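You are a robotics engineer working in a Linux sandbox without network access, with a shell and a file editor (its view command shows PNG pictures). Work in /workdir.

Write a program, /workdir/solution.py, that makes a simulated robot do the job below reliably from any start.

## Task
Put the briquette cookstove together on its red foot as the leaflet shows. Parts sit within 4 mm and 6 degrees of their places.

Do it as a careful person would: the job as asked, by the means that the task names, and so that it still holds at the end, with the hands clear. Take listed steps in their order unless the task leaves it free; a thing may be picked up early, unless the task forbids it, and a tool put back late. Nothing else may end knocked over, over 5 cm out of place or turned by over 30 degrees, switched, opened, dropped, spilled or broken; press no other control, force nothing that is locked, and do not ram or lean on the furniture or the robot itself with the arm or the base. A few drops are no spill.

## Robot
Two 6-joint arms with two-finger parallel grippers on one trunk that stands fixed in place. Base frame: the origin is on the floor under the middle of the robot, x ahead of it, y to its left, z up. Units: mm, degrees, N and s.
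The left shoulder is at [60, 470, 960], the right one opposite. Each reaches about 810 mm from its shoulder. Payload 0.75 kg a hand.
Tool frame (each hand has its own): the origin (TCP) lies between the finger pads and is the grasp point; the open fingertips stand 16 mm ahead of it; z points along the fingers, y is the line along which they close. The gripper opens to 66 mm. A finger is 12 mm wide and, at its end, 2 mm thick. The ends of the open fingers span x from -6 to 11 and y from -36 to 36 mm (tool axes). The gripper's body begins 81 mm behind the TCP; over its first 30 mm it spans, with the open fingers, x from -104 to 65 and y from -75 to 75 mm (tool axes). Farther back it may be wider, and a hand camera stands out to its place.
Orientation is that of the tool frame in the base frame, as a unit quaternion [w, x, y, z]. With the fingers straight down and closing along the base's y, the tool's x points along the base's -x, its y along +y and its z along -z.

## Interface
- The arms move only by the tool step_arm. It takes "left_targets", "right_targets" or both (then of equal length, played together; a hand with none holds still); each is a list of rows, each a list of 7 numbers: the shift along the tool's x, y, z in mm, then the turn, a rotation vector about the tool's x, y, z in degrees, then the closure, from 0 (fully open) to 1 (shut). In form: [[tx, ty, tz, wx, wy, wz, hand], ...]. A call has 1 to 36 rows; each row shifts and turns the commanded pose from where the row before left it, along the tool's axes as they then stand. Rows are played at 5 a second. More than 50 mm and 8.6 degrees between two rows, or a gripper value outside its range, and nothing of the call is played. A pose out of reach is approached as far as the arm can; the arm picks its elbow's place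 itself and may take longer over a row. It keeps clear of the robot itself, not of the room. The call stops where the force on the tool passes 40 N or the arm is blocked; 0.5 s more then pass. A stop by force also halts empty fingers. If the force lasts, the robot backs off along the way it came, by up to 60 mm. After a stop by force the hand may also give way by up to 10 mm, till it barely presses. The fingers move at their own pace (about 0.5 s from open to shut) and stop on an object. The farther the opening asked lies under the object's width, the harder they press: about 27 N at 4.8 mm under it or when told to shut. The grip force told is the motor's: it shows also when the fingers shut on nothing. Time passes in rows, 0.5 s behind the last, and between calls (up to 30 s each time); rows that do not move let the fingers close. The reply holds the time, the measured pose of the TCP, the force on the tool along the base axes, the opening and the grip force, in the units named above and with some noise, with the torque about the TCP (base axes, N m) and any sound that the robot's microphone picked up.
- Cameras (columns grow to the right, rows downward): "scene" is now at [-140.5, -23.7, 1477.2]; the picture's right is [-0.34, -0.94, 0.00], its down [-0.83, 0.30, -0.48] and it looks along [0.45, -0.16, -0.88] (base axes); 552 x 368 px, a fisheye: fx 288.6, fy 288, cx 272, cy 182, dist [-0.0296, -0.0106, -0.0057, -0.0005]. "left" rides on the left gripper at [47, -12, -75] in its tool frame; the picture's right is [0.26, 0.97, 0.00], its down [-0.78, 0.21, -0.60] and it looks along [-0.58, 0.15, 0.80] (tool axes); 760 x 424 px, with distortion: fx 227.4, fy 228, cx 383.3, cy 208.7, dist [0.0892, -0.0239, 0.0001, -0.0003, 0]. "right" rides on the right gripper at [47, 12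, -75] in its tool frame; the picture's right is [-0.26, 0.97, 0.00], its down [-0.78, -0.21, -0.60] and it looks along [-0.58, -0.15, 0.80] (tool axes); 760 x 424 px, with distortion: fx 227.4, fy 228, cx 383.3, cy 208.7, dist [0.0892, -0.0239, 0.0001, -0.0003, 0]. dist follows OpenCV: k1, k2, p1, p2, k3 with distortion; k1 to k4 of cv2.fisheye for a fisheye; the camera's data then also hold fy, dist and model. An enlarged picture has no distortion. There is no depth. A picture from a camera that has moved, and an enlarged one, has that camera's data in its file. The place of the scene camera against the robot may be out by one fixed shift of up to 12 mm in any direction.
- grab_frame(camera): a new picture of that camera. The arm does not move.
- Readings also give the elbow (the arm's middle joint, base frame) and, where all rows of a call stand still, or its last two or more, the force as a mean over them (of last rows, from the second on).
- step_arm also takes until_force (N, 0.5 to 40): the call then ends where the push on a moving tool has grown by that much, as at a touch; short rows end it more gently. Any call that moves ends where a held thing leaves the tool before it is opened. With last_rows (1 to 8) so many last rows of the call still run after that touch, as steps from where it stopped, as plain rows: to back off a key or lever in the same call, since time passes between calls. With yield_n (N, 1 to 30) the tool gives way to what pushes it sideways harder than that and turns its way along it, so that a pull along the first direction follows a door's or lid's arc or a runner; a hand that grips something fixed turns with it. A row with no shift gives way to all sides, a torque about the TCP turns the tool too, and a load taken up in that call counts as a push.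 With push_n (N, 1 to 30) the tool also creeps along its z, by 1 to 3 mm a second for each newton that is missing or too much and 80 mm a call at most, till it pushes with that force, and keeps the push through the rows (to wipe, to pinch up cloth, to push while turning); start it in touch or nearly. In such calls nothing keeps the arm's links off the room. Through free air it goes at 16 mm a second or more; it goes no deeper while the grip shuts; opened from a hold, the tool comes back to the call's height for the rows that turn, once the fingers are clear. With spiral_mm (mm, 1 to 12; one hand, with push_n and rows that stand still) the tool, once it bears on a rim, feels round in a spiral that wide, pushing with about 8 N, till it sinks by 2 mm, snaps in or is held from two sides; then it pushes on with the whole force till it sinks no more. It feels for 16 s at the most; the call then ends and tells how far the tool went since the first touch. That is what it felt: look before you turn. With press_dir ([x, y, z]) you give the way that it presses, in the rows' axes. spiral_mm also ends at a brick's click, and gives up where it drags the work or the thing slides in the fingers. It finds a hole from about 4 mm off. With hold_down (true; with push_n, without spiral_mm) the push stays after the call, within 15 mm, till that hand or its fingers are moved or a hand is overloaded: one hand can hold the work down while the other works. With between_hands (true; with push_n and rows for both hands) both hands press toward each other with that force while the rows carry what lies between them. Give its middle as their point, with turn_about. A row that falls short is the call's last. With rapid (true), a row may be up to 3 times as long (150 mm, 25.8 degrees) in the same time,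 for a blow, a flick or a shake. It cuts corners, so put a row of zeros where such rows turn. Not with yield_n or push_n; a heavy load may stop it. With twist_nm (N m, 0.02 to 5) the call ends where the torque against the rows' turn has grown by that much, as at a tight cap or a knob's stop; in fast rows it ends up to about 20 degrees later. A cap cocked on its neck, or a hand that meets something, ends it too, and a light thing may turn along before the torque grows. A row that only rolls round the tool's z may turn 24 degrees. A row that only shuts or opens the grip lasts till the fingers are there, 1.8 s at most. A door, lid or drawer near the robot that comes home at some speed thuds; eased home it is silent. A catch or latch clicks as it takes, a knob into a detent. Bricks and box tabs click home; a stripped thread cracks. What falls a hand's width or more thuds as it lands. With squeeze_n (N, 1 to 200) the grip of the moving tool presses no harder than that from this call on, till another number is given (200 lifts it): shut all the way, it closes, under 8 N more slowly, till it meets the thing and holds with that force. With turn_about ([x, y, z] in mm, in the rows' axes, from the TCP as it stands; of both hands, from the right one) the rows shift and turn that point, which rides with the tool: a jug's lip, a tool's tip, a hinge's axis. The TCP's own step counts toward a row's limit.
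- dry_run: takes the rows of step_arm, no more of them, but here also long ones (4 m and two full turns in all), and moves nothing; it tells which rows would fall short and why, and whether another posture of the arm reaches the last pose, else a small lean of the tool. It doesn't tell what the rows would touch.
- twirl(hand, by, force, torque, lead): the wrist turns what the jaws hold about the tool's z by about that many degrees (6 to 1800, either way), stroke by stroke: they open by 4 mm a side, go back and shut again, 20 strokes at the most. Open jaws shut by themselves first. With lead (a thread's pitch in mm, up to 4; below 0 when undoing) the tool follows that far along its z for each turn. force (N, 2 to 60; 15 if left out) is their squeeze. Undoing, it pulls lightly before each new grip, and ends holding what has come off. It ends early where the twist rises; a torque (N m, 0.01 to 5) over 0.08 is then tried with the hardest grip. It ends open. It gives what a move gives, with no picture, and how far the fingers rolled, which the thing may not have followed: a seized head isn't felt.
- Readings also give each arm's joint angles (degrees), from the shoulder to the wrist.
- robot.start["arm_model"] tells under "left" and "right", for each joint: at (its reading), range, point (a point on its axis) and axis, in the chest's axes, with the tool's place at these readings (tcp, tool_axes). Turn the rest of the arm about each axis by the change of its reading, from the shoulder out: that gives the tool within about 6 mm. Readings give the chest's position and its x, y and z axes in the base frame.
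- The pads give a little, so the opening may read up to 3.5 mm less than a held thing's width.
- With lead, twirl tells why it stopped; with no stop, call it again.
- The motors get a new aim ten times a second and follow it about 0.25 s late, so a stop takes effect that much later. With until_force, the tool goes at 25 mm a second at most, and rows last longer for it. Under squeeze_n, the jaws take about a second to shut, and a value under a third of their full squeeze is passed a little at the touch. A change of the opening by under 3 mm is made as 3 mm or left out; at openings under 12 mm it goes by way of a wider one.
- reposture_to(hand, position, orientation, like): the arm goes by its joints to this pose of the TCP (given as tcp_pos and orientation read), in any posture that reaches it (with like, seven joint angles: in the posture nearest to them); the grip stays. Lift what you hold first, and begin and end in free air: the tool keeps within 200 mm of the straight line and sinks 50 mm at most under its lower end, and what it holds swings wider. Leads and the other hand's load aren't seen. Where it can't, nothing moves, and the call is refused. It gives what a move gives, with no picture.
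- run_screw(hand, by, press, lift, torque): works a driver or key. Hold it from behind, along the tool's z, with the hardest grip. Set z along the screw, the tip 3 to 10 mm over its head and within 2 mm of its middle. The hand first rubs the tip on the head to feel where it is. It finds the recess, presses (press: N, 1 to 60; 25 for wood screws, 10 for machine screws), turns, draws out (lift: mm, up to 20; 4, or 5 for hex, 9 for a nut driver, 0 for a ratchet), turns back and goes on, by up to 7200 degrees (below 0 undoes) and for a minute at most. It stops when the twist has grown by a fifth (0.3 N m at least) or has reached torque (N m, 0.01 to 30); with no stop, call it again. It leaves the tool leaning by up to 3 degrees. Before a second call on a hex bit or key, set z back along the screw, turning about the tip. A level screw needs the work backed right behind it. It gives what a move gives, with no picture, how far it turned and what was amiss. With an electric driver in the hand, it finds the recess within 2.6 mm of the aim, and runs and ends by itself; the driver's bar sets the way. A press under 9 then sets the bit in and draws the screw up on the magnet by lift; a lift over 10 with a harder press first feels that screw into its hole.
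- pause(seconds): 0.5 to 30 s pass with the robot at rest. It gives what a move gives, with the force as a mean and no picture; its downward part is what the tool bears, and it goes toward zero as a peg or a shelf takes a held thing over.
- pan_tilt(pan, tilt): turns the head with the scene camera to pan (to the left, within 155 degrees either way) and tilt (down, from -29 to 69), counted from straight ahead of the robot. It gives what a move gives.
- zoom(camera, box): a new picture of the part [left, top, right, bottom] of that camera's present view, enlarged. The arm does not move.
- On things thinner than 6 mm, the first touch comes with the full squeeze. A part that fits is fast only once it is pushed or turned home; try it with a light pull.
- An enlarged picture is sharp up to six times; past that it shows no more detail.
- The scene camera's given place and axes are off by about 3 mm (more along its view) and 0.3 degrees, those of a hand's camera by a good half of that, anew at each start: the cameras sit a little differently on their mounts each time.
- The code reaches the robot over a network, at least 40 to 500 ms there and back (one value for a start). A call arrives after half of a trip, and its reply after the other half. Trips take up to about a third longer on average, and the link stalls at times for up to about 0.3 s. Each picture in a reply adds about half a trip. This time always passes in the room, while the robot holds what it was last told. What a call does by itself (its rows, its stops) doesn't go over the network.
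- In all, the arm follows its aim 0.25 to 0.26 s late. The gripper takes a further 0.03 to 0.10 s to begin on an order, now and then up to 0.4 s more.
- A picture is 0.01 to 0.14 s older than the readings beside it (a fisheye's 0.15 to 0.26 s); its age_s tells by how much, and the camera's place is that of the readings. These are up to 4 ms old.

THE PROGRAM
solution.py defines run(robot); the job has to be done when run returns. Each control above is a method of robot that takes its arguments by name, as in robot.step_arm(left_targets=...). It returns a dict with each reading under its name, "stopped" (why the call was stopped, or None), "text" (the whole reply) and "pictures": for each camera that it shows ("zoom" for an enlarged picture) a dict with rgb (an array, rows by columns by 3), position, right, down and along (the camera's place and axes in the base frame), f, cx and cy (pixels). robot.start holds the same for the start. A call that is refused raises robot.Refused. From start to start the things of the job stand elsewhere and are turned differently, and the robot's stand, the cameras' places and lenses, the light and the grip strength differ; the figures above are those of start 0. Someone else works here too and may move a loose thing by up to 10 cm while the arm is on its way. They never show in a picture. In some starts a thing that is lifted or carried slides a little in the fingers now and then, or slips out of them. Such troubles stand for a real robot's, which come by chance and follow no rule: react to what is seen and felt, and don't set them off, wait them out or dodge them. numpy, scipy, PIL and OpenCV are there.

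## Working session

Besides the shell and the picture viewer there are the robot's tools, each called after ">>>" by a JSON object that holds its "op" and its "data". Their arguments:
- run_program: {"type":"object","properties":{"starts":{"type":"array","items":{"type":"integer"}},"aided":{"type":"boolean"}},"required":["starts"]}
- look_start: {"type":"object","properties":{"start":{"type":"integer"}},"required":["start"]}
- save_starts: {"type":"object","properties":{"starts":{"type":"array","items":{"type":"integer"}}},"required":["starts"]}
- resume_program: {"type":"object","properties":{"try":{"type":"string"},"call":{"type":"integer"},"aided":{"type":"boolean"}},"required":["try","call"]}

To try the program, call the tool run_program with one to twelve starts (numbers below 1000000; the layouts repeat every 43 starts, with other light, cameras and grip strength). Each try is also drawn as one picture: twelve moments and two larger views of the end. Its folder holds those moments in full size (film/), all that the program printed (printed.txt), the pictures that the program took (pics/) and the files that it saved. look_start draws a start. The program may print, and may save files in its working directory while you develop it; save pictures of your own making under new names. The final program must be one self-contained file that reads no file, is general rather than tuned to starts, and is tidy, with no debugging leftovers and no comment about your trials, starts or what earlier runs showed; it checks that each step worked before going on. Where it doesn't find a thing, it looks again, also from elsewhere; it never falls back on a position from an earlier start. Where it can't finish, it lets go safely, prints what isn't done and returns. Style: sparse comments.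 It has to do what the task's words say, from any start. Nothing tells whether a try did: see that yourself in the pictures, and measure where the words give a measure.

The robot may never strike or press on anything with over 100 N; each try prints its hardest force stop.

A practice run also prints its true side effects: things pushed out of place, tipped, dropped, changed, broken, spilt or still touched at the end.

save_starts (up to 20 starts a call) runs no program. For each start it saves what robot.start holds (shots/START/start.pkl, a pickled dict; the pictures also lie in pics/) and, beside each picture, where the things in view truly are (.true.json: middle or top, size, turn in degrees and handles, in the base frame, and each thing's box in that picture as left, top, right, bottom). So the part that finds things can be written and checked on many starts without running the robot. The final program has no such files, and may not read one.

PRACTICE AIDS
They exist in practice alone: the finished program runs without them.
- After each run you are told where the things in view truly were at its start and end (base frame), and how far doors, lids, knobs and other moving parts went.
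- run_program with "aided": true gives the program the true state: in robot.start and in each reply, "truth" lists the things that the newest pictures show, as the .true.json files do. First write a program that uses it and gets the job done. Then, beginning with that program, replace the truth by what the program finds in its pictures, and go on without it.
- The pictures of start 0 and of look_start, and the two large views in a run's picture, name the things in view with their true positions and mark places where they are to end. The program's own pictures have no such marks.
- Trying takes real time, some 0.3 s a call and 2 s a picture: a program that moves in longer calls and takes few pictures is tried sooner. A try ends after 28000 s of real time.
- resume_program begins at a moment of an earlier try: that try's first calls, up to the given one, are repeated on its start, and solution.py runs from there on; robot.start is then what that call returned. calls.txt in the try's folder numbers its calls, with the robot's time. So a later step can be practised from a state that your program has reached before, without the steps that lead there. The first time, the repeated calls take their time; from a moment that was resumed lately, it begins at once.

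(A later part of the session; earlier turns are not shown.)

```bash
cd /workdir && cat src/c_vision.py src/d_table.py
```

```text
# ---------------------------------------------------------------- pictures and pose fitting

class Node:
    """A frame that rides on its parent, with or without a shape."""

    def __init__(self, name, T=np.eye(4), parent=None, shape=None, margin=0.0):
        self.name, self.T, self.parent, self.shape, self.margin = name, T.copy(), parent, shape, margin
        self.at = None

    def world(self):
        return self.parent.world() @ self.T if self.parent else self.T

    def rides_on(self, other):
        return self is other or (self.parent is not None and self.parent.rides_on(other))

    def nudge(self, d):
        self.T = self.T @ screw(d)


class Belief:
    """The joint covariance of all that is estimated. A frame counts six: mm and degrees about its own axes."""

    def __init__(self):
        self.cov, self.items = np.zeros((0, 0)), []

    def add(self, item, spread):
        item.at = slice(len(self.cov), len(self.cov) + len(spread))
        self.cov = np.pad(self.cov, (0, len(spread)))
        self.items.append(item)
        self.loosen(item, spread)
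        return item

    def loosen(self, item, spread, frame=None):
        root = np.diag(spread) if frame is None else adjoint(inv(item.world()) @ frame) * spread
        self.cov[item.at, item.at] += root @ root.T

    def stir(self, node, shift, turn):
        """Allows for a slide and a turn on the level."""
        self.loosen(node, (shift, shift, 0, 0, 0, turn), pose(p=apply(node.world(), node.shape.centre)))

    def reset(self, node, T, parent, spread=(0,) * 6):
        node.T, node.parent = T.copy(), parent
        self.cov[node.at] = self.cov[:, node.at] = 0
        self.loosen(node, spread)

    def twist(self, node, frame):
        """How the node moves with each estimated quantity, told in the given frame."""
        G = np.zeros((6, len(self.cov)))
        while node:
            if node.at:
                G[:, node.at] += adjoint(inv(frame) @ node.world())
            node = node.parent
        return G

    def between(self, node, other, frame=None):
        frame = node.world() if frame is None else frame
        return self.twist(node, frame) - self.twist(other, frame)

    def spread(self, node, other):
        G = self.between(node, other)
        return np.sqrt(np.maximum(np.diag(G @ self.cov @ G.T), 0))

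    def replace(self, node, G):
        self.cov[node.at] = G @ self.cov
        self.cov[:, node.at] = self.cov @ G.T

    def attach(self, node, parent):
        self.replace(node, self.between(node, parent))
        node.T, node.parent = inv(parent.world()) @ node.world() if parent else node.world(), parent

    def state(self):
        return [dict(vars(item)) for item in self.items]

    def restore(self, state):
        for item, values in zip(self.items, state):
            vars(item).update(values)

    def nudge(self, x):
        for item in self.items:
            item.nudge(x[item.at])


def camera_pose(pic):
    u, _, v = np.linalg.svd(np.c_[pic['right'], pic['down'], pic['along']])
    return pose(u @ v, pic['position'])


class View:
    """A picture and the frame of the camera that took it."""

    def __init__(self, pic, camera):
        self.pic, self.camera, self.f = pic, camera, pic['f']
        self.size = np.array(pic['rgb'].shape[1::-1])
        c = np.log(cv2.GaussianBlur(pic['rgb'].astype(np.float32), (0, 0), 0.7) + 14)
        self.tint = np.dstack([c.mean(2), c[..., 0] - c[..., 1], c[..., 1] - c[..., 2]]) * np.float32(CHANNELS)
        self.blurs = {}

    def blurred(self, blur):
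        if blur not in self.blurs:
            self.blurs[blur] = cv2.GaussianBlur(self.tint, (0, 0), 0.7 * blur)
        return self.blurs[blur]

    def pixels(self, X):
        pic = self.pic
        z = np.maximum(X[..., 2], 1e-3)
        a, b = X[..., 0] / z, X[..., 1] / z
        if pic.get('model') == 'fisheye':
            r = np.hypot(a, b) + 1e-9
            t = np.arctan(r)
            g = t * np.polyval([*pic['dist'][::-1], 1], t * t) / r
            a, b = a * g, b * g
        elif 'dist' in pic:
            k1, k2, p1, p2, k3 = pic['dist']
            r2 = np.minimum(a * a + b * b, 3.6)
            g = 1 + k1 * r2 + k2 * r2 ** 2 + k3 * r2 ** 3
            a, b = a * g + 2 * p1 * a * b + p2 * (r2 + 2 * a * a), b * g + p1 * (r2 + 2 * b * b) + 2 * p2 * a * b
        return np.stack([pic['cx'] + self.f * a, pic['cy'] + pic.get('fy', self.f) * b], -1)

    def project(self, P):
        return self.pixels(apply(inv(self.camera.world()), P))

    def inside(self, uv, border=3):
        return ((uv > border) & (uv < self.size - 1 - border)).all(-1)

    def sample(self, uv, image=None):
        uv = uv.astype(np.float32)
        return cv2.remap(self.tint if image is None else image, uv[..., 0], uv[..., 1], cv2.INTER_LINEAR,
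                         borderMode=cv2.BORDER_REPLICATE)


def first_hit(bodies, eye, rays, grow):
    best, what, who = np.full(len(rays), np.inf), np.zeros(len(rays), int), np.full(len(rays), None)
    for body in bodies:
        T = inv(body.world())
        o, d = apply(T, eye), rays @ T[:3, :3].T
        to = body.shape.centre - o
        near = np.flatnonzero(to @ to - np.maximum(d @ to, 0) ** 2 < (body.shape.radius + body.margin + 1) ** 2)
        if len(near):
            t, material = body.shape.cast(o, d[near], body.margin or grow)
            nearer = t < best[near]
            best[near[nearer]], what[near[nearer]], who[near[nearer]] = t[nearer], material[nearer], body
    return best, what, who


class Trace:
    """The edge points of one body that a view should show, with the change of colour expected across each."""

    def __init__(self, view, body, others, count=260):
        self.view, self.body = view, body
        W, C, shape = body.world(), view.camera.world(), body.shape
        eye = C[:3, 3]
        self.scale = view.f / max(apply(inv(C), apply(W, shape.centre))[2], 0.5 * norm(apply(W, shape.centre) - eye))
        P, D, edge = shape.edges(apply(inv(W), eye), max(3.0 / self.scale, shape.radius * 12 / count))
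        X, along = apply(W, P), D @ W[:3, :3].T
        rays, depth = unit(X - eye), norm(X - eye)
        across = np.cross(rays, along)
        keep = view.inside(view.project(X)) & (rays @ C[:3, 2] > 0.4) & (norm(across) > 0.25)
        P, D, edge, X, rays, depth, across = (a[keep] for a in (P, D, edge, X, rays, depth, unit(across)))
        keep = first_hit(others, eye, rays, -0.35)[0] > depth - 0.5
        P, D, edge, X, depth, across = (a[keep] for a in (P, D, edge, X, depth, across))
        step = across * max(0.9, 1.2 / self.scale)
        sides = [first_hit(others, eye, unit(X + s * step - eye), 0.0) for s in (1, -1)]
        keep = np.all([(t > depth - np.where(who == body, 24, 7)) & (m != ROBOT) for t, m, who in sides], 0)
        ma, mb = sides[0][1], sides[1][1]
        self.P, self.D, self.edge, self.across = P[keep], D[keep], edge[keep], (across @ W[:3, :3])[keep]
        ma, mb = ma[keep], mb[keep]
        change = (TINT[ma] - TINT[mb]) * CHANNELS
        self.signed = (norm(change) > 0.3) & ((ma != STEEL) & (mb != STEEL) | (norm(change) > 0.9))
        self.change = unit(change)
        self.outline = (ma != mb) | (shape.material == STEEL)
        self.place()

    def place(self):
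        T = inv(self.view.camera.world()) @ self.body.world()
        self.X = apply(T, self.P)
        self.uv = self.view.pixels(self.X)
        self.t = unit(self.view.pixels(apply(T, self.P + 0.2 * self.D)) - self.uv)
        n = self.t[:, ::-1] * (1, -1)
        side = self.view.pixels(apply(T, self.P + 0.2 * self.across)) - self.uv
        self.n = n * np.where((n * side).sum(1) < 0, -1, 1)[:, None]

    def jacobian(self):
        """How each point moves in the picture as the body shifts and turns."""
        R = self.view.camera.world()[:3, :3].T @ self.body.world()[:3, :3]
        slope = np.stack([self.view.pixels(self.X + 0.1 * e) - self.uv for e in R.T], 2) * 10
        return np.concatenate([slope, np.radians(np.cross(self.P[:, None], slope))], 2)

    def agreement(self, uv, blur):
        """For each of several placings of the points, how much of an edge the blurred picture has there."""
        d, image = self.n[:, None] * 1.2 * blur, self.view.blurred(blur)
        r = self.response(self.view.sample(uv + d, image) - self.view.sample(uv - d, image))
        return np.where(self.outline, 1.0, 0.4) @ np.tanh(r / np.where(self.signed, 0.3, 0.15)[:, None])

    def response(self, g):
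        signed = np.einsum('n...c,nc->n...', g, self.change)
        shape = (-1,) + (1,) * (signed.ndim - 1)
        return np.where(self.signed.reshape(shape), signed, norm(g))

    def match(self, reach):
        """Finds the picture's edge along each normal, within reach pixels."""
        self.place()
        n = int(np.ceil(reach)) + 2
        s = np.arange(-n, n + 1.0)
        uv = self.uv[:, None] + s[:, None] * self.n[:, None]
        profile = sum(self.view.sample(uv + k * self.t[:, None]) for k in (-1.5, 0, 1.5)) / 3
        r = self.response(profile[:, 2:] - profile[:, :-2])
        a, b, c, s = r[:, :-2], r[:, 1:-1], r[:, 2:], s[2:-2]
        worth = np.where((b >= a) & (b > c), np.sqrt(np.clip(b, 0, 0.6)), 0) * np.exp(-0.7 * (s / reach) ** 2)
        k = worth.argmax(1)
        i = np.arange(len(k))
        a, b, c = a[i, k], b[i, k], c[i, k]
        self.offset = s[k] + np.clip((a - c) / (2 * np.minimum(a - 2 * b + c, -1e-6)), -0.5, 0.5)
        self.strength = np.clip((b - 0.03) / 0.12, 0, 1) * (worth[i, k] > 0)
        self.found = self.uv + self.offset[:, None] * self.n

    def detail(self):
        """For each point, how clear an edge lies right on it."""
        close = max(1.5, 0.6 * self.scale)
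        self.match(close)
        return self.strength * (np.abs(self.offset) < close)

    def support(self, tolerance):
        """How many of the outline points have an edge close by, and how many there are."""
        close = max(1.2, tolerance * self.scale)
        self.match(close)
        good = (np.abs(self.offset) < close) & (self.strength > 0.15)
        return (good & self.outline).sum(), self.outline.sum()


def traces_of(views, bodies, others, count=260):
    traces = []
    for view in views:
        C = view.camera.world()
        for body in bodies:
            X = apply(inv(C) @ body.world(), body.shape.centre)
            slack = view.f * body.shape.radius / max(X[2], 1)
            if X[2] > 10 and view.inside(view.pixels(X), -slack):
                traces.append(Trace(view, body, others, count))
    return [t for t in traces if len(t.P) >= 4]


class Fit:
    """Moves what is believed, as far as its covariance allows, until the bodies' edges lie on those in the views."""

    def __init__(self, belief, views, bodies, others):
        self.belief, self.views, self.bodies, self.others = belief, views, bodies, others
        size, axes = np.linalg.eigh(belief.cov)
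        self.root = axes[:, size > 1e-8] * np.sqrt(size[size > 1e-8])
        self.before = belief.state()
        self.x = np.zeros(self.root.shape[1])
        self.H = np.eye(len(self.x))
        self.traces, self.merit, self.missed = [], 0.0, []

    def undo(self):
        self.after = self.belief.state()
        self.belief.restore(self.before)
        return self

    def adopt(self):
        self.belief.restore(self.after)
        self.belief.cov = self.root @ np.linalg.solve(self.H, self.root.T)
        return self

    def move(self, dx):
        self.x = self.x + dx
        self.belief.nudge(self.root @ dx)

    def trace(self, count):
        self.traces = traces_of(self.views, self.bodies, self.others, count)
        for t in self.traces:
            t.G = self.belief.between(t.body, t.view.camera) @ self.root

    def step(self, reach):
        H, g = np.eye(len(self.x)), -self.x
        for t in self.traces:
            t.place()
            r = ((t.found - t.uv) * t.n).sum(1)
            gate = max(0.7 + reach / 3, 0.7 * reach * t.scale)
            noise = np.hypot(0.5, 0.25 * t.scale) * np.sqrt(1 + len(r) / 40)
            w = t.strength * np.where(t.outline, 1, 0.5) / (1 + (r / gate) ** 2) ** 2 / noise ** 2
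            J = np.einsum('nik,ni->nk', t.jacobian(), t.n)
            known = J.T @ (J * w[:, None])
            damp = t.G.T @ np.linalg.inv(np.eye(6) + known * 0.12 ** 2)
            H, g = H + damp @ known @ t.G, g + damp @ J.T @ (w * r)
        self.H = H
        self.move(np.linalg.solve(H, g))

    def search(self, tries=2500):
        """A wide search over what is believed possible, from blurred to sharp."""
        self.trace(90)
        if not self.traces:
            return self
        rng = np.random.default_rng(0)
        Js = [t.jacobian() @ t.G for t in self.traces]
        count = sum(len(J) for J in Js)
        size, axes = np.linalg.eigh(sum(np.einsum('nik,nil->kl', J, J) for J in Js) / count)
        axes = axes[:, size > min(0.5, 0.1 * size.max())]
        Js = [J @ axes for J in Js]
        swing = {v: np.sqrt(np.concatenate([(J ** 2).sum((1, 2)) for t, J in zip(self.traces, Js) if t.view is v]).mean())
                 for v in {t.view for t in self.traces}}
        x = rng.normal(size=(tries, axes.shape[1])) * 1.3
        x[0] = 0
        for level in (0.16, 0.11, 0.075, 0.05, 0.03):
            score, H = 0, np.eye(x.shape[1])
            for t, J in zip(self.traces, Js):
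                blur = max(1, round(level * swing[t.view]))
                score = score + t.agreement((t.uv[..., None] + J @ x.T).transpose(0, 2, 1), blur) / count
                H += np.einsum('nik,nil->kl', J, J) * 3 / (count * blur ** 2)
            best = x[np.argsort(0.003 * (x ** 2).sum(1) - score)[:tries // 60]]
            x = np.repeat(best, 24, 0)
            x = np.vstack([best, x + rng.multivariate_normal(0 * x[0], np.linalg.inv(H), len(x))])
        self.move(axes @ x[0])
        return self

    def refine(self, reaches=(4, 2.5, 1.5, 1)):
        """Reaches are in mm at the body."""
        for reach in reaches:
            self.trace(260)
            for _ in range(2):
                for t in self.traces:
                    t.match(max(1.6 + reach / 2, reach * t.scale))
                self.step(reach)
                self.step(reach)
        return self

    def support(self, body=None, tolerance=0.9):
        """The share of the outline that the pictures confirm, and the number of points behind it."""
        counts = [t.support(tolerance) for t in self.traces if body in (None, t.body)]
        good, total = np.sum(counts, 0) if counts else (0, 0)
        return good / max(total, 1), total

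    def confirms(self, body):
        share, count = self.support(body)
        return share > 0.55 and count >= 10

    def refutes(self, body, tolerance=0.9):
        share, count = self.support(body, tolerance)
        return share < 0.45 and count >= 20


# ---------------------------------------------------------------- finding things on the table

class TableMap:
    """The scene camera's picture laid flat on the table, as differences from the bare table's colour."""
    CELL = 4.0

    def __init__(self, view):
        self.view = view
        self.xy = np.stack(np.meshgrid(np.arange(160, 860, self.CELL), np.arange(-760, 760, self.CELL), indexing='ij'), -1)
        x, y = self.xy.transpose(2, 0, 1)
        tint = self.layer(0)
        middle = (x > 380) & (x < 720) & (np.abs(y) < 560)
        terms = np.stack([(x / 500) ** i * (y / 500) ** j for i in range(3) for j in range(3 - i)], -1)
        self.bare = np.median(tint[middle], 0)
        for limit in (0.25, 0.15, 0.1):
            clean = middle & (norm(tint - self.bare) < limit)
            self.bare = terms @ np.linalg.lstsq(terms[clean], tint[clean], rcond=None)[0]
        self.clear = norm(tint - self.bare) < 0.25
        self.edge = x[(self.clear[:, np.abs(y[0]) < 450].mean(1) > 0.5).argmax(), 0] + 8

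    def is_bare(self, spot, radius):
        return self.clear[norm(self.xy - spot) < radius].mean() > 0.9

    def layer(self, height):
        return self.view.sample(self.view.project(np.dstack([self.xy, np.full(self.xy.shape[:2], TABLE + height)])))

    def spots(self, material, radius, height, count):
        """The likeliest places of a thing of that colour and size."""
        change = (self.layer(height) - self.bare).astype(np.float32)
        change[self.xy[..., 0] < self.edge] = 0
        differs = np.minimum(norm(change) / 0.3, 1)
        n = int(radius / self.CELL) + 6
        r = np.hypot(*np.mgrid[-n:n + 1, -n:n + 1]) * self.CELL
        disc, around = r <= radius, (r > radius + 8) & (r < radius + 22)
        colour = cv2.filter2D(change, -1, disc / disc.sum())
        score = cv2.filter2D(differs, -1, disc / disc.sum() - 0.6 * around / around.sum())
        wanted = TINT[material] * CHANNELS
        score -= 0.3 * norm(colour - wanted) / norm(wanted).clip(0.7)
        found = []
        for _ in range(count):
            spot = self.xy[np.unravel_index(score.argmax(), score.shape)]
            score[norm(self.xy - spot) < max(radius, 30)] = -np.inf
            found.append(spot)
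        return found
```

```bash
cd /workdir && cat src/e_arm.py
```

```text
# ---------------------------------------------------------------- the arms

class Trouble(Exception):
    """A step that did not work out."""


UPPER, FORE, WRIST, BEND = 305.9, 300.0, 199.8, 11.23
LOWEST, HIGHEST = np.array([-170, -100, 24, -165, 14, -168]), np.array([170, 68, 170, 165, 120, 168])
PLAY = np.array([0.13, 1.2, 0.24, 0.1, 0.08, 0.1])
OPEN = 66.0


def tool(p, heading, tilt):
    """Fingers down, closing level, and leant by tilt so that they point towards the heading."""
    return pose(rot_z(heading) @ rot_y(180 - tilt), p)


class Arm:
    """One arm. Its joint offsets and the shift of its base are learnt from what its camera sees."""

    def __init__(self, robot, belief, side):
        start = robot.start
        self.robot, self.belief, self.side, self.name = robot, belief, side, 'left' if side > 0 else 'right'
        self.shoulder = np.add(start['chest position'], (60, 470 * side, 0))
        self.error = np.zeros(9)
        belief.add(self, (1.3, 0.5, 0.5, 3.5, 2.5, 2, 7, 5, 2))
        self.commanded = self.pose_in(start)
        self.q = self.inverse(self.commanded)
        self.hand = belief.add(Node('hand', self.commanded), (0.6, 0.6, 0.6, 0.2, 0.2, 0.2))
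        G = belief.twist(self.hand, self.hand.T)
        G[:, self.at] = self.sensitivity(self.q)
        belief.replace(self.hand, G)
        self.mount = inv(self.commanded) @ camera_pose(start['pictures'][self.name])
        self.camera = belief.add(Node(self.name, self.mount, self.hand), (1.3, 1.3, 1.8, 0.25, 0.25, 0.25))
        self.shapes = make_finger(1), make_finger(-1), make_palm(side), make_link(FORE, 38), make_link(UPPER, 38)
        self.lag, self.heading = np.array([0, -0.7, 0.2, 0, -0.2, 0]), np.zeros(6)
        self.free_lag = self.lag
        self.opening = self.asked = start[self.name + '_opening']
        self.held = self.grip = self.taken = None

    def nudge(self, d):
        self.error = self.error + d

    def pose_in(self, reply):
        w, x, y, z = reply[self.name + '_orientation']
        return pose(Rotation.from_quat([x, y, z, w]).as_matrix(), reply[self.name + '_tcp_pos'])

    def frames(self, q):
        upper = pose(rot_z(q[0]) @ rot_y(q[1] + BEND), self.shoulder)
        fore = pose(rot_z(q[0]) @ rot_y(q[1] + q[2]), apply(upper, UPPER * UP))
        R = fore[:3, :3] @ rot_z(q[3]) @ rot_y(q[4]) @ rot_z(q[5])
        return pose(R, apply(fore, FORE * UP) + WRIST * R[:, 2]), fore, upper

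    def inverse(self, T):
        d = T[:3, 3] - WRIST * T[:3, 2] - self.shoulder
        span = norm(d)
        if not 20 < span < UPPER + FORE:
            return None
        rise = np.degrees(np.arctan2(norm(d[:2]), d[2]))
        upper = rise - np.degrees(np.arccos((UPPER ** 2 + span ** 2 - FORE ** 2) / (2 * UPPER * span)))
        fore = rise + np.degrees(np.arccos((FORE ** 2 + span ** 2 - UPPER ** 2) / (2 * FORE * span)))
        M = (rot_z(bearing(d)) @ rot_y(fore)).T @ T[:3, :3]
        return np.array([bearing(d), upper - BEND, fore - upper + BEND, bearing(M[:, 2]), lean_of(M), bearing((-M[2, 0], M[2, 1]))])

    def model(self, q):
        return shifted(self.frames(q + self.error[:6])[0], self.error[6:])

    def sensitivity(self, q):
        back = inv(self.model(q))
        turns = [unscrew(back @ self.model(q + 0.1 * e)) * 10 for e in np.eye(6)]
        return np.c_[np.transpose(turns), np.vstack([back[:3, :3], np.zeros((3, 3))])]

    def joints_for(self, T):
        """The joint readings at which the hand is truly at T, or None."""
        residual = inv(self.model(self.q)) @ self.hand.T
        q = self.inverse(shifted(T @ inv(residual), -self.error[6:]))
        if q is not None:
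            q = q - self.error[:6]
            if ((q > LOWEST) & (q < HIGHEST)).all():
                return q

    def strain(self, T):
        """How awkward the posture for T is: little when easy, infinite when out of reach."""
        q = self.joints_for(T)
        if q is None:
            return np.inf
        over = np.maximum([(52 - q[2]) / 14, (38 - q[4]) / 12, (abs(q[3]) - 50) / 40, (abs(q[5]) - 110) / 30, (q[2] - 150) / 10], 0)
        return (over ** 2).sum() + (q[5] / 200) ** 2

    def bodies(self, T=None, opening=None):
        """The arm's own solids, as it is or as it would be at T."""
        q = self.q if T is None else self.joints_for(T)
        return self.bodies_at(q, self.hand if T is None else Node('hand', T), self.opening if opening is None else opening)

    def bodies_at(self, q, hand, opening):
        _, fore, upper = self.frames(q)
        fingers = [Node('finger', flat(0, s * opening / 2, 0), hand, shape, 2.0) for s, shape in zip((1, -1), self.shapes)]
        return fingers + [Node('palm', parent=hand, shape=self.shapes[2], margin=8.0),
                          Node('link', fore, None, self.shapes[3], 12.0), Node('link', upper, None, self.shapes[4], 12.0)]

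    def follow(self, reading):
        """Carries the hand's estimated pose over to a new reading."""
        q = self.inverse(reading)
        if q is None:
            raise Trouble('the %s arm is at full stretch' % self.name)
        old, new = self.model(self.q), self.model(q)
        step = unscrew(inv(old) @ new)
        way = norm(step[:3]) + 3 * norm(step[3:])
        kept = np.exp(-way / 200)
        G = kept * self.belief.twist(self.hand, self.hand.T)
        G[:, self.at] = self.sensitivity(q) - kept * self.sensitivity(self.q)
        self.belief.replace(self.hand, G)
        self.belief.loosen(self.hand, np.repeat([0.8, 0.25], 3) * np.sqrt(1 - kept ** 2 + 0.03 * min(way, 2)))
        self.hand.T, self.q = new @ screw(kept * unscrew(inv(old) @ self.hand.T)), q

    def take(self, reply):
        self.follow(self.pose_in(reply))
        self.opening = reply[self.name + '_opening']
        self.force = np.array(reply[self.name + '_wrist_force'])

    def send(self, rows):
        closure = max(1 - self.asked / OPEN, 0.0)
        for i in range(0, len(rows), 36):
            batch = [[*map(float, row), closure] for row in rows[i:i + 36]]
            reply = self.robot.step_arm(**{self.name + '_targets': batch})
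            self.take(reply)
            if reply['stopped']:
                self.commanded = self.pose_in(reply)
                raise Trouble('the %s arm was %s' % (self.name, reply['stopped']))

    def rows_to(self, T):
        step = unscrew(inv(self.commanded) @ T)
        n = int(max(norm(step[:3]) / 48, norm(step[3:]) / 8.4)) + 1
        self.commanded = T
        return [np.r_[rotvec(np.radians(step[3:]) * i / n).T @ step[:3], step[3:]] / n for i in range(n)]

    def play(self, way, pace=30.0):
        """Moves through the joint readings of way, pace mm a row, leading each joint by its play and its learnt lag."""
        rows, q = [], self.q
        for goal in way:
            length = norm(self.model(goal)[:3, 3] - self.model(q)[:3, 3])
            n = int(max(length, 7 * np.abs(goal - q).max()) / pace) + 1
            self.heading = np.clip(self.heading + (goal - q) / 0.06, -1, 1)
            for point in np.linspace(q, goal, n + 1)[1:]:
                rows += self.rows_to(self.frames(point + self.lag + PLAY * self.heading)[0])
            q = goal
        self.send(rows + [np.zeros(6)])
        self.lag = self.lag + 0.7 * np.clip(q - self.q, -1.5, 1.5)

    def reach(self, T):
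        q = self.joints_for(T)
        if q is None:
            raise Trouble('a place is out of the %s arm\'s reach' % self.name)
        return q

    def straight(self, T, pace=12.0):
        start = self.hand.T
        step = unscrew(inv(start) @ T)
        n = int(norm(step[:3]) / 15) + 1
        self.play([self.reach(start @ screw(step * (i + 1) / n)) for i in range(n)], pace)

    def lift(self, height):
        """Goes straight up, and on till the sag under a load is made good."""
        goal = shifted(self.hand.T, UP * height)
        for _ in range(3):
            self.straight(goal)
            if self.miss(goal)[2] > -7:
                break
        self.free_lag = self.lag

    def ease(self, T, point=(0, 0, 0)):
        """A short step that brings a point of the hand to its place, sparing the shoulder a reversal through its play."""
        goal = self.reach(T)
        back = self.q[1] - goal[1]
        if 0 < back < 0.6:
            J = adjoint(inv(pose(T[:3, :3].T, point))) @ self.sensitivity(goal)[:, :6] * np.c_[[3, 3, 0.5, 1.5, 1.5, 1.5]]
            goal = goal + back * np.insert(np.linalg.lstsq(np.delete(J, 1, 1), -J[:, 1], rcond=None)[0], 1, 1)
        self.play([goal], 8.0)

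    def miss(self, T, point=(0, 0, 0)):
        return apply(self.hand.T, point) - apply(T, point)

    def descend(self, T, tolerance, point=(0, 0, 0), stride=12.0):
        """Comes down to T in ever shorter steps, then corrects until the point is within tolerance."""
        for _ in range(int(self.miss(T, point)[2] / stride) + 5):
            height = self.miss(T, point)[2]
            self.ease(shifted(T, UP * (max(height - stride, height / 3) if height > 6 else 0)), point)
            if norm(self.miss(T, point) * (1, 1, 0.5)) < tolerance:
                return

    def wiggle(self, radius):
        """Leads the hand once round a small level circle."""
        start = self.commanded
        way = [shifted(start, polar(radius, a)) for a in range(0, 361, 45)] + [start, start]
        self.send([row for T in way for row in self.rows_to(T)])

    def relax(self):
        """Takes off whatever push the hand bears on things with."""
        self.heading, self.lag = np.zeros(6), self.free_lag
        self.play([self.q])
        self.lag = self.free_lag

    def fingers(self, opening):
        self.asked = opening
        self.send([np.zeros(6)] * 3)

    def is_gripping(self):
        return max(self.grip.width - 4.5, 1.0) < self.opening < self.grip.width + 4
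```

```bash
cd /workdir && cat src/f_bench.py
```

```text
# ---------------------------------------------------------------- the workbench: seeing and travelling

# Of each loose thing: the radius and height of its blot in the table map, and the turn after which it looks the same.
LOOSE = dict(foot=(78, 12, 120), grate=(52, 10, 120), ring=(54, 14, 120), block=(42, 20, 180), holder=(42, 12, 180),
             liner=(42, 36, 0), jacket=(56, 50, 0), cup=(30, 11, 0))
RACKS = dict(block=('pillar', 6), holder=('rest', 10))


def clearance(movers, obstacles, table=True):
    """The least gap between two sets of bodies, beyond their margins."""
    gap = 80.0
    placed = [(o, o.world()) for o in obstacles]
    centres = np.array([apply(W, o.shape.centre) for o, W in placed]).reshape(-1, 3)
    radii = np.array([o.shape.radius + o.margin for o in obstacles])
    for body in movers:
        W = body.world()
        P = apply(W, body.shape.points)
        if table:
            gap = min(gap, P[:, 2].min() - TABLE - body.margin)
        for i in np.flatnonzero(norm(centres - apply(W, body.shape.centre)) - radii - body.shape.radius - body.margin < gap):
            near = P[norm(P - centres[i]) < radii[i] + gap + body.margin]
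            if len(near):
                other, frame = placed[i]
                gap = min(gap, other.shape.distance(apply(inv(frame), near)).min() - body.margin - other.margin)
    return gap


class Bench:
    def __init__(self, robot):
        self.robot, self.belief, self.shapes = robot, Belief(), make_shapes()
        self.left, self.right = self.arms = [Arm(robot, self.belief, side) for side in (1, -1)]
        self.lenses = dict(robot.start['pictures'])
        self.things = {name: self.add(name) for name in LOOSE}
        self.stock = {name: [thing] for name, thing in self.things.items()}
        for rack, (name, z) in RACKS.items():
            self.stock[name] = [self.add(name, flat(0, k * RACK_PITCH, z), self.things[rack], (0.5, 0.5, 0, 1.2, 1.2, 1.5))
                                for k in (-1, 0, 1)]
        self.parts, self.missing = [], list(self.things.values())
        self.leaflet = Node('leaflet', flat(900, 0, TABLE), None, Shape(BARE).box((250, 900), 0, 290))
        self.scene = None

    def other(self, arm):
        return self.arms[arm is self.left]

    def add(self, name, T=np.eye(4), parent=None, spread=(0,) * 6):
        return self.belief.add(Node(name, T, parent, self.shapes[name]), spread)

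    def group(self, node):
        return [p for p in self.parts if p.rides_on(node)]

    def loose(self):
        return [p for p in self.parts if p.parent is None]

    def solids(self):
        return self.parts + self.left.bodies() + self.right.bodies()

    # ------------------------------------------------------------ pictures

    def snap(self, camera, points=None):
        """A new picture, enlarged round the points if there are any."""
        if points is None:
            pic = self.robot.grab_frame(camera=camera.name)['pictures'][camera.name]
        else:
            lens = View(self.lenses[camera.name], camera)
            uv = np.clip(lens.project(points), 0, lens.size - 1)
            frame = np.array([1.0, 1.0]) if camera is self.scene else lens.size / lens.size[1]
            half = frame * np.clip((np.ptp(uv, axis=0) / 2 / frame).max() + 6, 36, lens.size[1] / 2 - 2)
            middle = np.clip((uv.min(0) + uv.max(0)) / 2, half, lens.size - 1 - half)
            box = [int(v) for v in (*(middle - half), *(middle + half))]
            pic = self.robot.zoom(camera=camera.name, box=box)['pictures']['zoom']
        for arm in self.arms:
            if camera is arm.camera:
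                arm.follow(camera_pose(pic) @ inv(arm.mount))
        return View(pic, camera)

    def extent(self, bodies, margin=0.0):
        P = np.vstack([apply(b.world(), b.shape.corners) for b in bodies])
        return np.vstack([P + margin * s * e for e in np.eye(3) for s in (1, -1)])

    def doubt(self, body, camera):
        spread = self.belief.spread(body, camera)
        return norm(spread[:3]) + np.radians(norm(spread[3:])) * body.shape.radius

    def fit(self, views, focus, bodies=None):
        """The better of a fit from the present belief and one after a wide search; it is not yet adopted."""
        doubt = max(self.doubt(body, view.camera) for view in views for body in focus)
        fits = []
        for wide in (False, True):
            fit = Fit(self.belief, views, bodies or self.parts, self.solids())
            (fit.search().refine((4,)) if wide else fit).refine((2.5, 1.5, 1))
            fit.missed = [body for body in focus if not fit.confirms(body)]
            fit.merit = (min(fit.support(body)[0] for body in focus) + fit.support()[0]) / 2 - 0.2 * bool(fit.missed)
            fits.append(fit.undo())
            if fit.merit > 0.85 and doubt < 8:
                break
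        return max(fits, key=lambda f: f.merit)

    def loose_fit(self, views, focus):
        """A fit that allows for hands that are further off than believed, and for a part that has slid in the fingers."""
        state = self.belief.state()
        for arm in self.arms:
            self.belief.loosen(arm.hand, (3, 3, 3, 1, 1, 1))
        for arm in self.arms:
            if arm.held in focus:
                standing = [part for part in self.parts if not part.rides_on(arm.held)]
                if len(focus) > 1:
                    self.fit(views, [body for body in focus if body in standing], standing).adopt()
                self.belief.reset(arm.held, arm.taken, arm.hand)
                self.belief.loosen(arm.held, (4.5, 1, 4.5, 3, 10, 3), arm.hand.T)
        fit = self.fit(views, focus)
        self.belief.restore(state)
        return fit

    def look(self, cameras, focus, points):
        """Fits all that the cameras see round the points. The bodies in focus have to be where they are believed to be."""
        for thing in self.loose():
            self.belief.stir(thing, 0.15, 0.1)
        views = [self.snap(c, None if max(self.doubt(b, c) for b in focus) > 14 else points) for c in cameras]
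        fit = self.fit(views, focus)
        if fit.merit < 0.85:
            second = self.loose_fit(views, focus)
            fit = second if second.merit > fit.merit + 0.03 else fit
        if fit.missed:
            raise Trouble('the %s is not seen where it should be' % fit.missed[0].name)
        fit.adopt()
        doubted = [thing for thing in self.loose() if fit.refutes(thing)]
        for thing in doubted:
            self.belief.stir(thing, 3, 2)
        if doubted:
            self.review()

    # ------------------------------------------------------------ the survey

    def overview(self, test):
        """Enlarged views of the whole table, and the loose things for which the test of their fit holds."""
        views = [self.snap(self.scene, [(x, y + dy, TABLE) for x in (330, 760) for dy in (-250, 250)]) for y in (380, 0, -380)]
        fit = Fit(self.belief, views, self.parts, self.solids()).refine((1.5,))
        picked = [thing for thing in self.loose() if test(fit, thing)]
        fit.undo()
        return views, picked

    def review(self):
        for thing in self.overview(lambda fit, thing: fit.refutes(thing, 4))[1]:
            raise Trouble('the %s has been moved' % thing.name)

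    def survey(self):
        """With the arms out of the way, finds every loose thing that is not where it was last seen."""
        for arm in self.arms:
            self.park(arm)
        if self.scene is None:
            self.robot.pan_tilt(pan=0, tilt=48)
            self.robot.pause(seconds=0.5)
            self.lenses['scene'] = self.robot.grab_frame(camera='scene')['pictures']['scene']
            self.scene = self.belief.add(Node('scene', camera_pose(self.lenses['scene'])), (6, 6, 6, 0.3, 0.3, 0.3))
        self.map = TableMap(self.snap(self.scene))
        views, moved = self.overview(lambda fit, thing: fit.support(thing)[1] >= 20 and not fit.confirms(thing))
        for thing in moved:
            self.lose(thing)
        self.missing = [thing for thing in self.missing if not self.find(thing, views)]
        for thing in self.missing:
            raise Trouble('the %s is not to be found' % thing.name)

    def lose(self, thing):
        self.parts = [part for part in self.parts if not part.rides_on(thing)]
        self.missing.append(thing)

    def find(self, thing, views):
        radius, height, period = LOOSE[thing.name]
        group = [n for n in self.belief.items if isinstance(n, Node) and n.shape and n.rides_on(thing)]
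        solids, guesses = self.solids() + group, []
        for spot in self.map.spots(thing.shape.material, radius, height, 8):
            if any(norm(other.T[:2, 3] - spot) < 40 for other in self.loose()):
                continue
            view = min(views, key=lambda v: norm(v.project(np.r_[spot, TABLE]) - v.size / 2))
            for yaw in range(0, period or 1, 30):
                self.belief.reset(thing, flat(*spot, TABLE, yaw), None, (22, 22, 0, 0, 0, 10 if period else 0))
                fit = Fit(self.belief, [view], group, solids).search(1200).refine((5, 2.5, 1.5))
                share, count = fit.support()
                guesses.append((share * min(count / 60, 1), thing.T))
                fit.undo()
            if max(share for share, _ in guesses) > 0.75:
                break
        for _, T in sorted(guesses, key=lambda g: -g[0])[:3]:
            self.belief.reset(thing, T, None, (5, 5, 0, 0, 0, 3 if period else 0))
            views = [self.snap(self.scene, self.extent(group, 15))]
            Fit(self.belief, views, group, solids).search(1200).refine((4, 2))
            if period == 120:
                thing.T = self.best_twist(views, [thing], solids, range(-60, 60, 3))
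            if len(group) > 1:
                thing.T = self.best_twist(views, group, solids, range(0, 360, period or 360))
            fit = Fit(self.belief, views, group, solids).refine()
            if fit.confirms(thing):
                fit.undo().adopt()
                self.parts += group
                return True
            fit.undo()
        return False

    def best_twist(self, views, body, solids, yaws):
        """The body's pose, turned about its axis to where the views show the most of its edges, inner ones too."""
        T, scores = body.T, []
        for yaw in yaws:
            body.T = T @ flat(0, 0, 0, yaw)
            scores.append(np.concatenate([[0], *(t.detail() for t in traces_of(views, [body], solids))]).mean())
        body.T = T
        return T @ flat(0, 0, 0, yaws[np.argmax(scores)])

    # ------------------------------------------------------------ travelling

    def obstacles(self, arm):
        return [p for p in self.parts if not p.rides_on(arm.hand)] + [self.leaflet] + self.other(arm).bodies()

    def room(self, arm, q, obstacles):
        hand = Node('hand', arm.model(q))
        load = [Node(p.name, p.T, hand, p.shape) for p in self.group(arm.hand)]
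        return clearance(arm.bodies_at(q, hand, max(arm.opening, arm.asked)) + load, obstacles)

    def raised(self, arm, T, height):
        """Joints for T lifted to that height, drawn in and stood upright as far as the reach needs."""
        T = shifted(T, UP * max(height - T[2, 3], 0))
        inward = unit((arm.shoulder - T[:3, 3]) * (1, 1, 0))
        for pull in range(0, 300, 15):
            for upright in (0, 10, 20):
                q = arm.joints_for(shifted(T @ pose(rot_y(upright)), pull * inward))
                if q is not None:
                    return q
        return arm.q

    def travel(self, arm, T):
        """Goes to T by the lowest way that keeps well clear of everything."""
        goal = arm.reach(T)
        if self.room(arm, goal, self.other(arm).bodies()) < min(15, self.room(arm, goal, [])):
            self.park(self.other(arm))
        obstacles = self.obstacles(arm)
        wanted = (30 if arm.held else 18) + (1.5 * norm(self.belief.spread(arm.hand, self.scene)[:3]) if self.scene else 0)
        ends = [(arm.model(q)[:3, 3], self.room(arm, q, obstacles)) for q in (arm.q, goal)]
        ways = []
        for height in min(arm.hand.T[2, 3], T[2, 3]) + np.array([0, 30, 60, 90, 120, 160, 200, 250, 300]):
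            way = [arm.q, self.raised(arm, arm.hand.T, height), self.raised(arm, T, height), goal]
            shortfall = 0
            for a, b in zip(way, way[1:]):
                for q in np.linspace(a, b, int(np.abs(b - a).max() / 2.5) + 2)[1:]:
                    p = arm.model(q)[:3, 3]
                    needed = min(wanted, *(gap + 0.2 * norm((p - end)[:2]) - 2 for end, gap in ends))
                    shortfall = max(shortfall, needed - self.room(arm, q, obstacles))
            ways.append((shortfall, way))
            if shortfall <= 0:
                break
        shortfall, way = min(ways, key=lambda w: w[0])
        if shortfall > 10:
            raise Trouble('no clear way for the %s hand' % arm.name)
        arm.play([b for a, b in zip(way, way[1:]) if np.abs(b - a).max() > 0.3] or [goal], 16 if arm.held else 30)
        arm.free_lag = arm.lag

    def park(self, arm):
        T = tool((280, 590 * arm.side, 1030), 28 * arm.side, 0)
        if norm(arm.miss(T)) > 30:
            self.travel(arm, T)

    def watch(self, arm, target, ghosts, eye):
        """Posts the idle hand where its camera sees the target points past the ghosts, from another side than eye."""
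        middle = target.mean(0)
        solids = [p for p in self.parts if not p.rides_on(self.other(arm).hand)] + ghosts
        posts = []
        for turn, distance, elevation, sight in product(range(-60, 61, 15), (220, 270, 330), (20, 30, 42), (42, 54)):
            heading = bearing(middle - arm.shoulder) + turn
            camera = middle + distance * polar(-np.cos(np.radians(elevation)), heading, np.sin(np.radians(elevation)))
            T = tool(camera, heading, 90 - elevation - sight) @ pose(p=-arm.mount[:3, 3])
            cost = 0.5 * arm.strain(T) + distance / 200 + elevation / 40 + 1.5 * (unit(camera - middle) @ unit(eye - middle)) ** 2
            posts.append((cost + 0.5 * min(norm(arm.miss(T)) / 60, 1), T, camera))
        best = (np.inf, None)
        for cost, T, camera in sorted(posts, key=lambda p: p[0]):
            if cost >= best[0]:
                break
            hidden = first_hit(solids, camera, unit(target - camera), -0.5)[0] < norm(target - camera) - 25
            cost += 4 * hidden.mean()
            if cost < best[0] and clearance(arm.bodies(T, OPEN), solids + [self.leaflet]) > 28:
                best = (cost, T)
        if best[1] is None:
            self.park(arm)
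            return self.scene
        if norm(arm.miss(best[1])) > 20:
            self.travel(arm, best[1])
        if arm.asked < OPEN:
            arm.fingers(OPEN)
        return arm.camera
```

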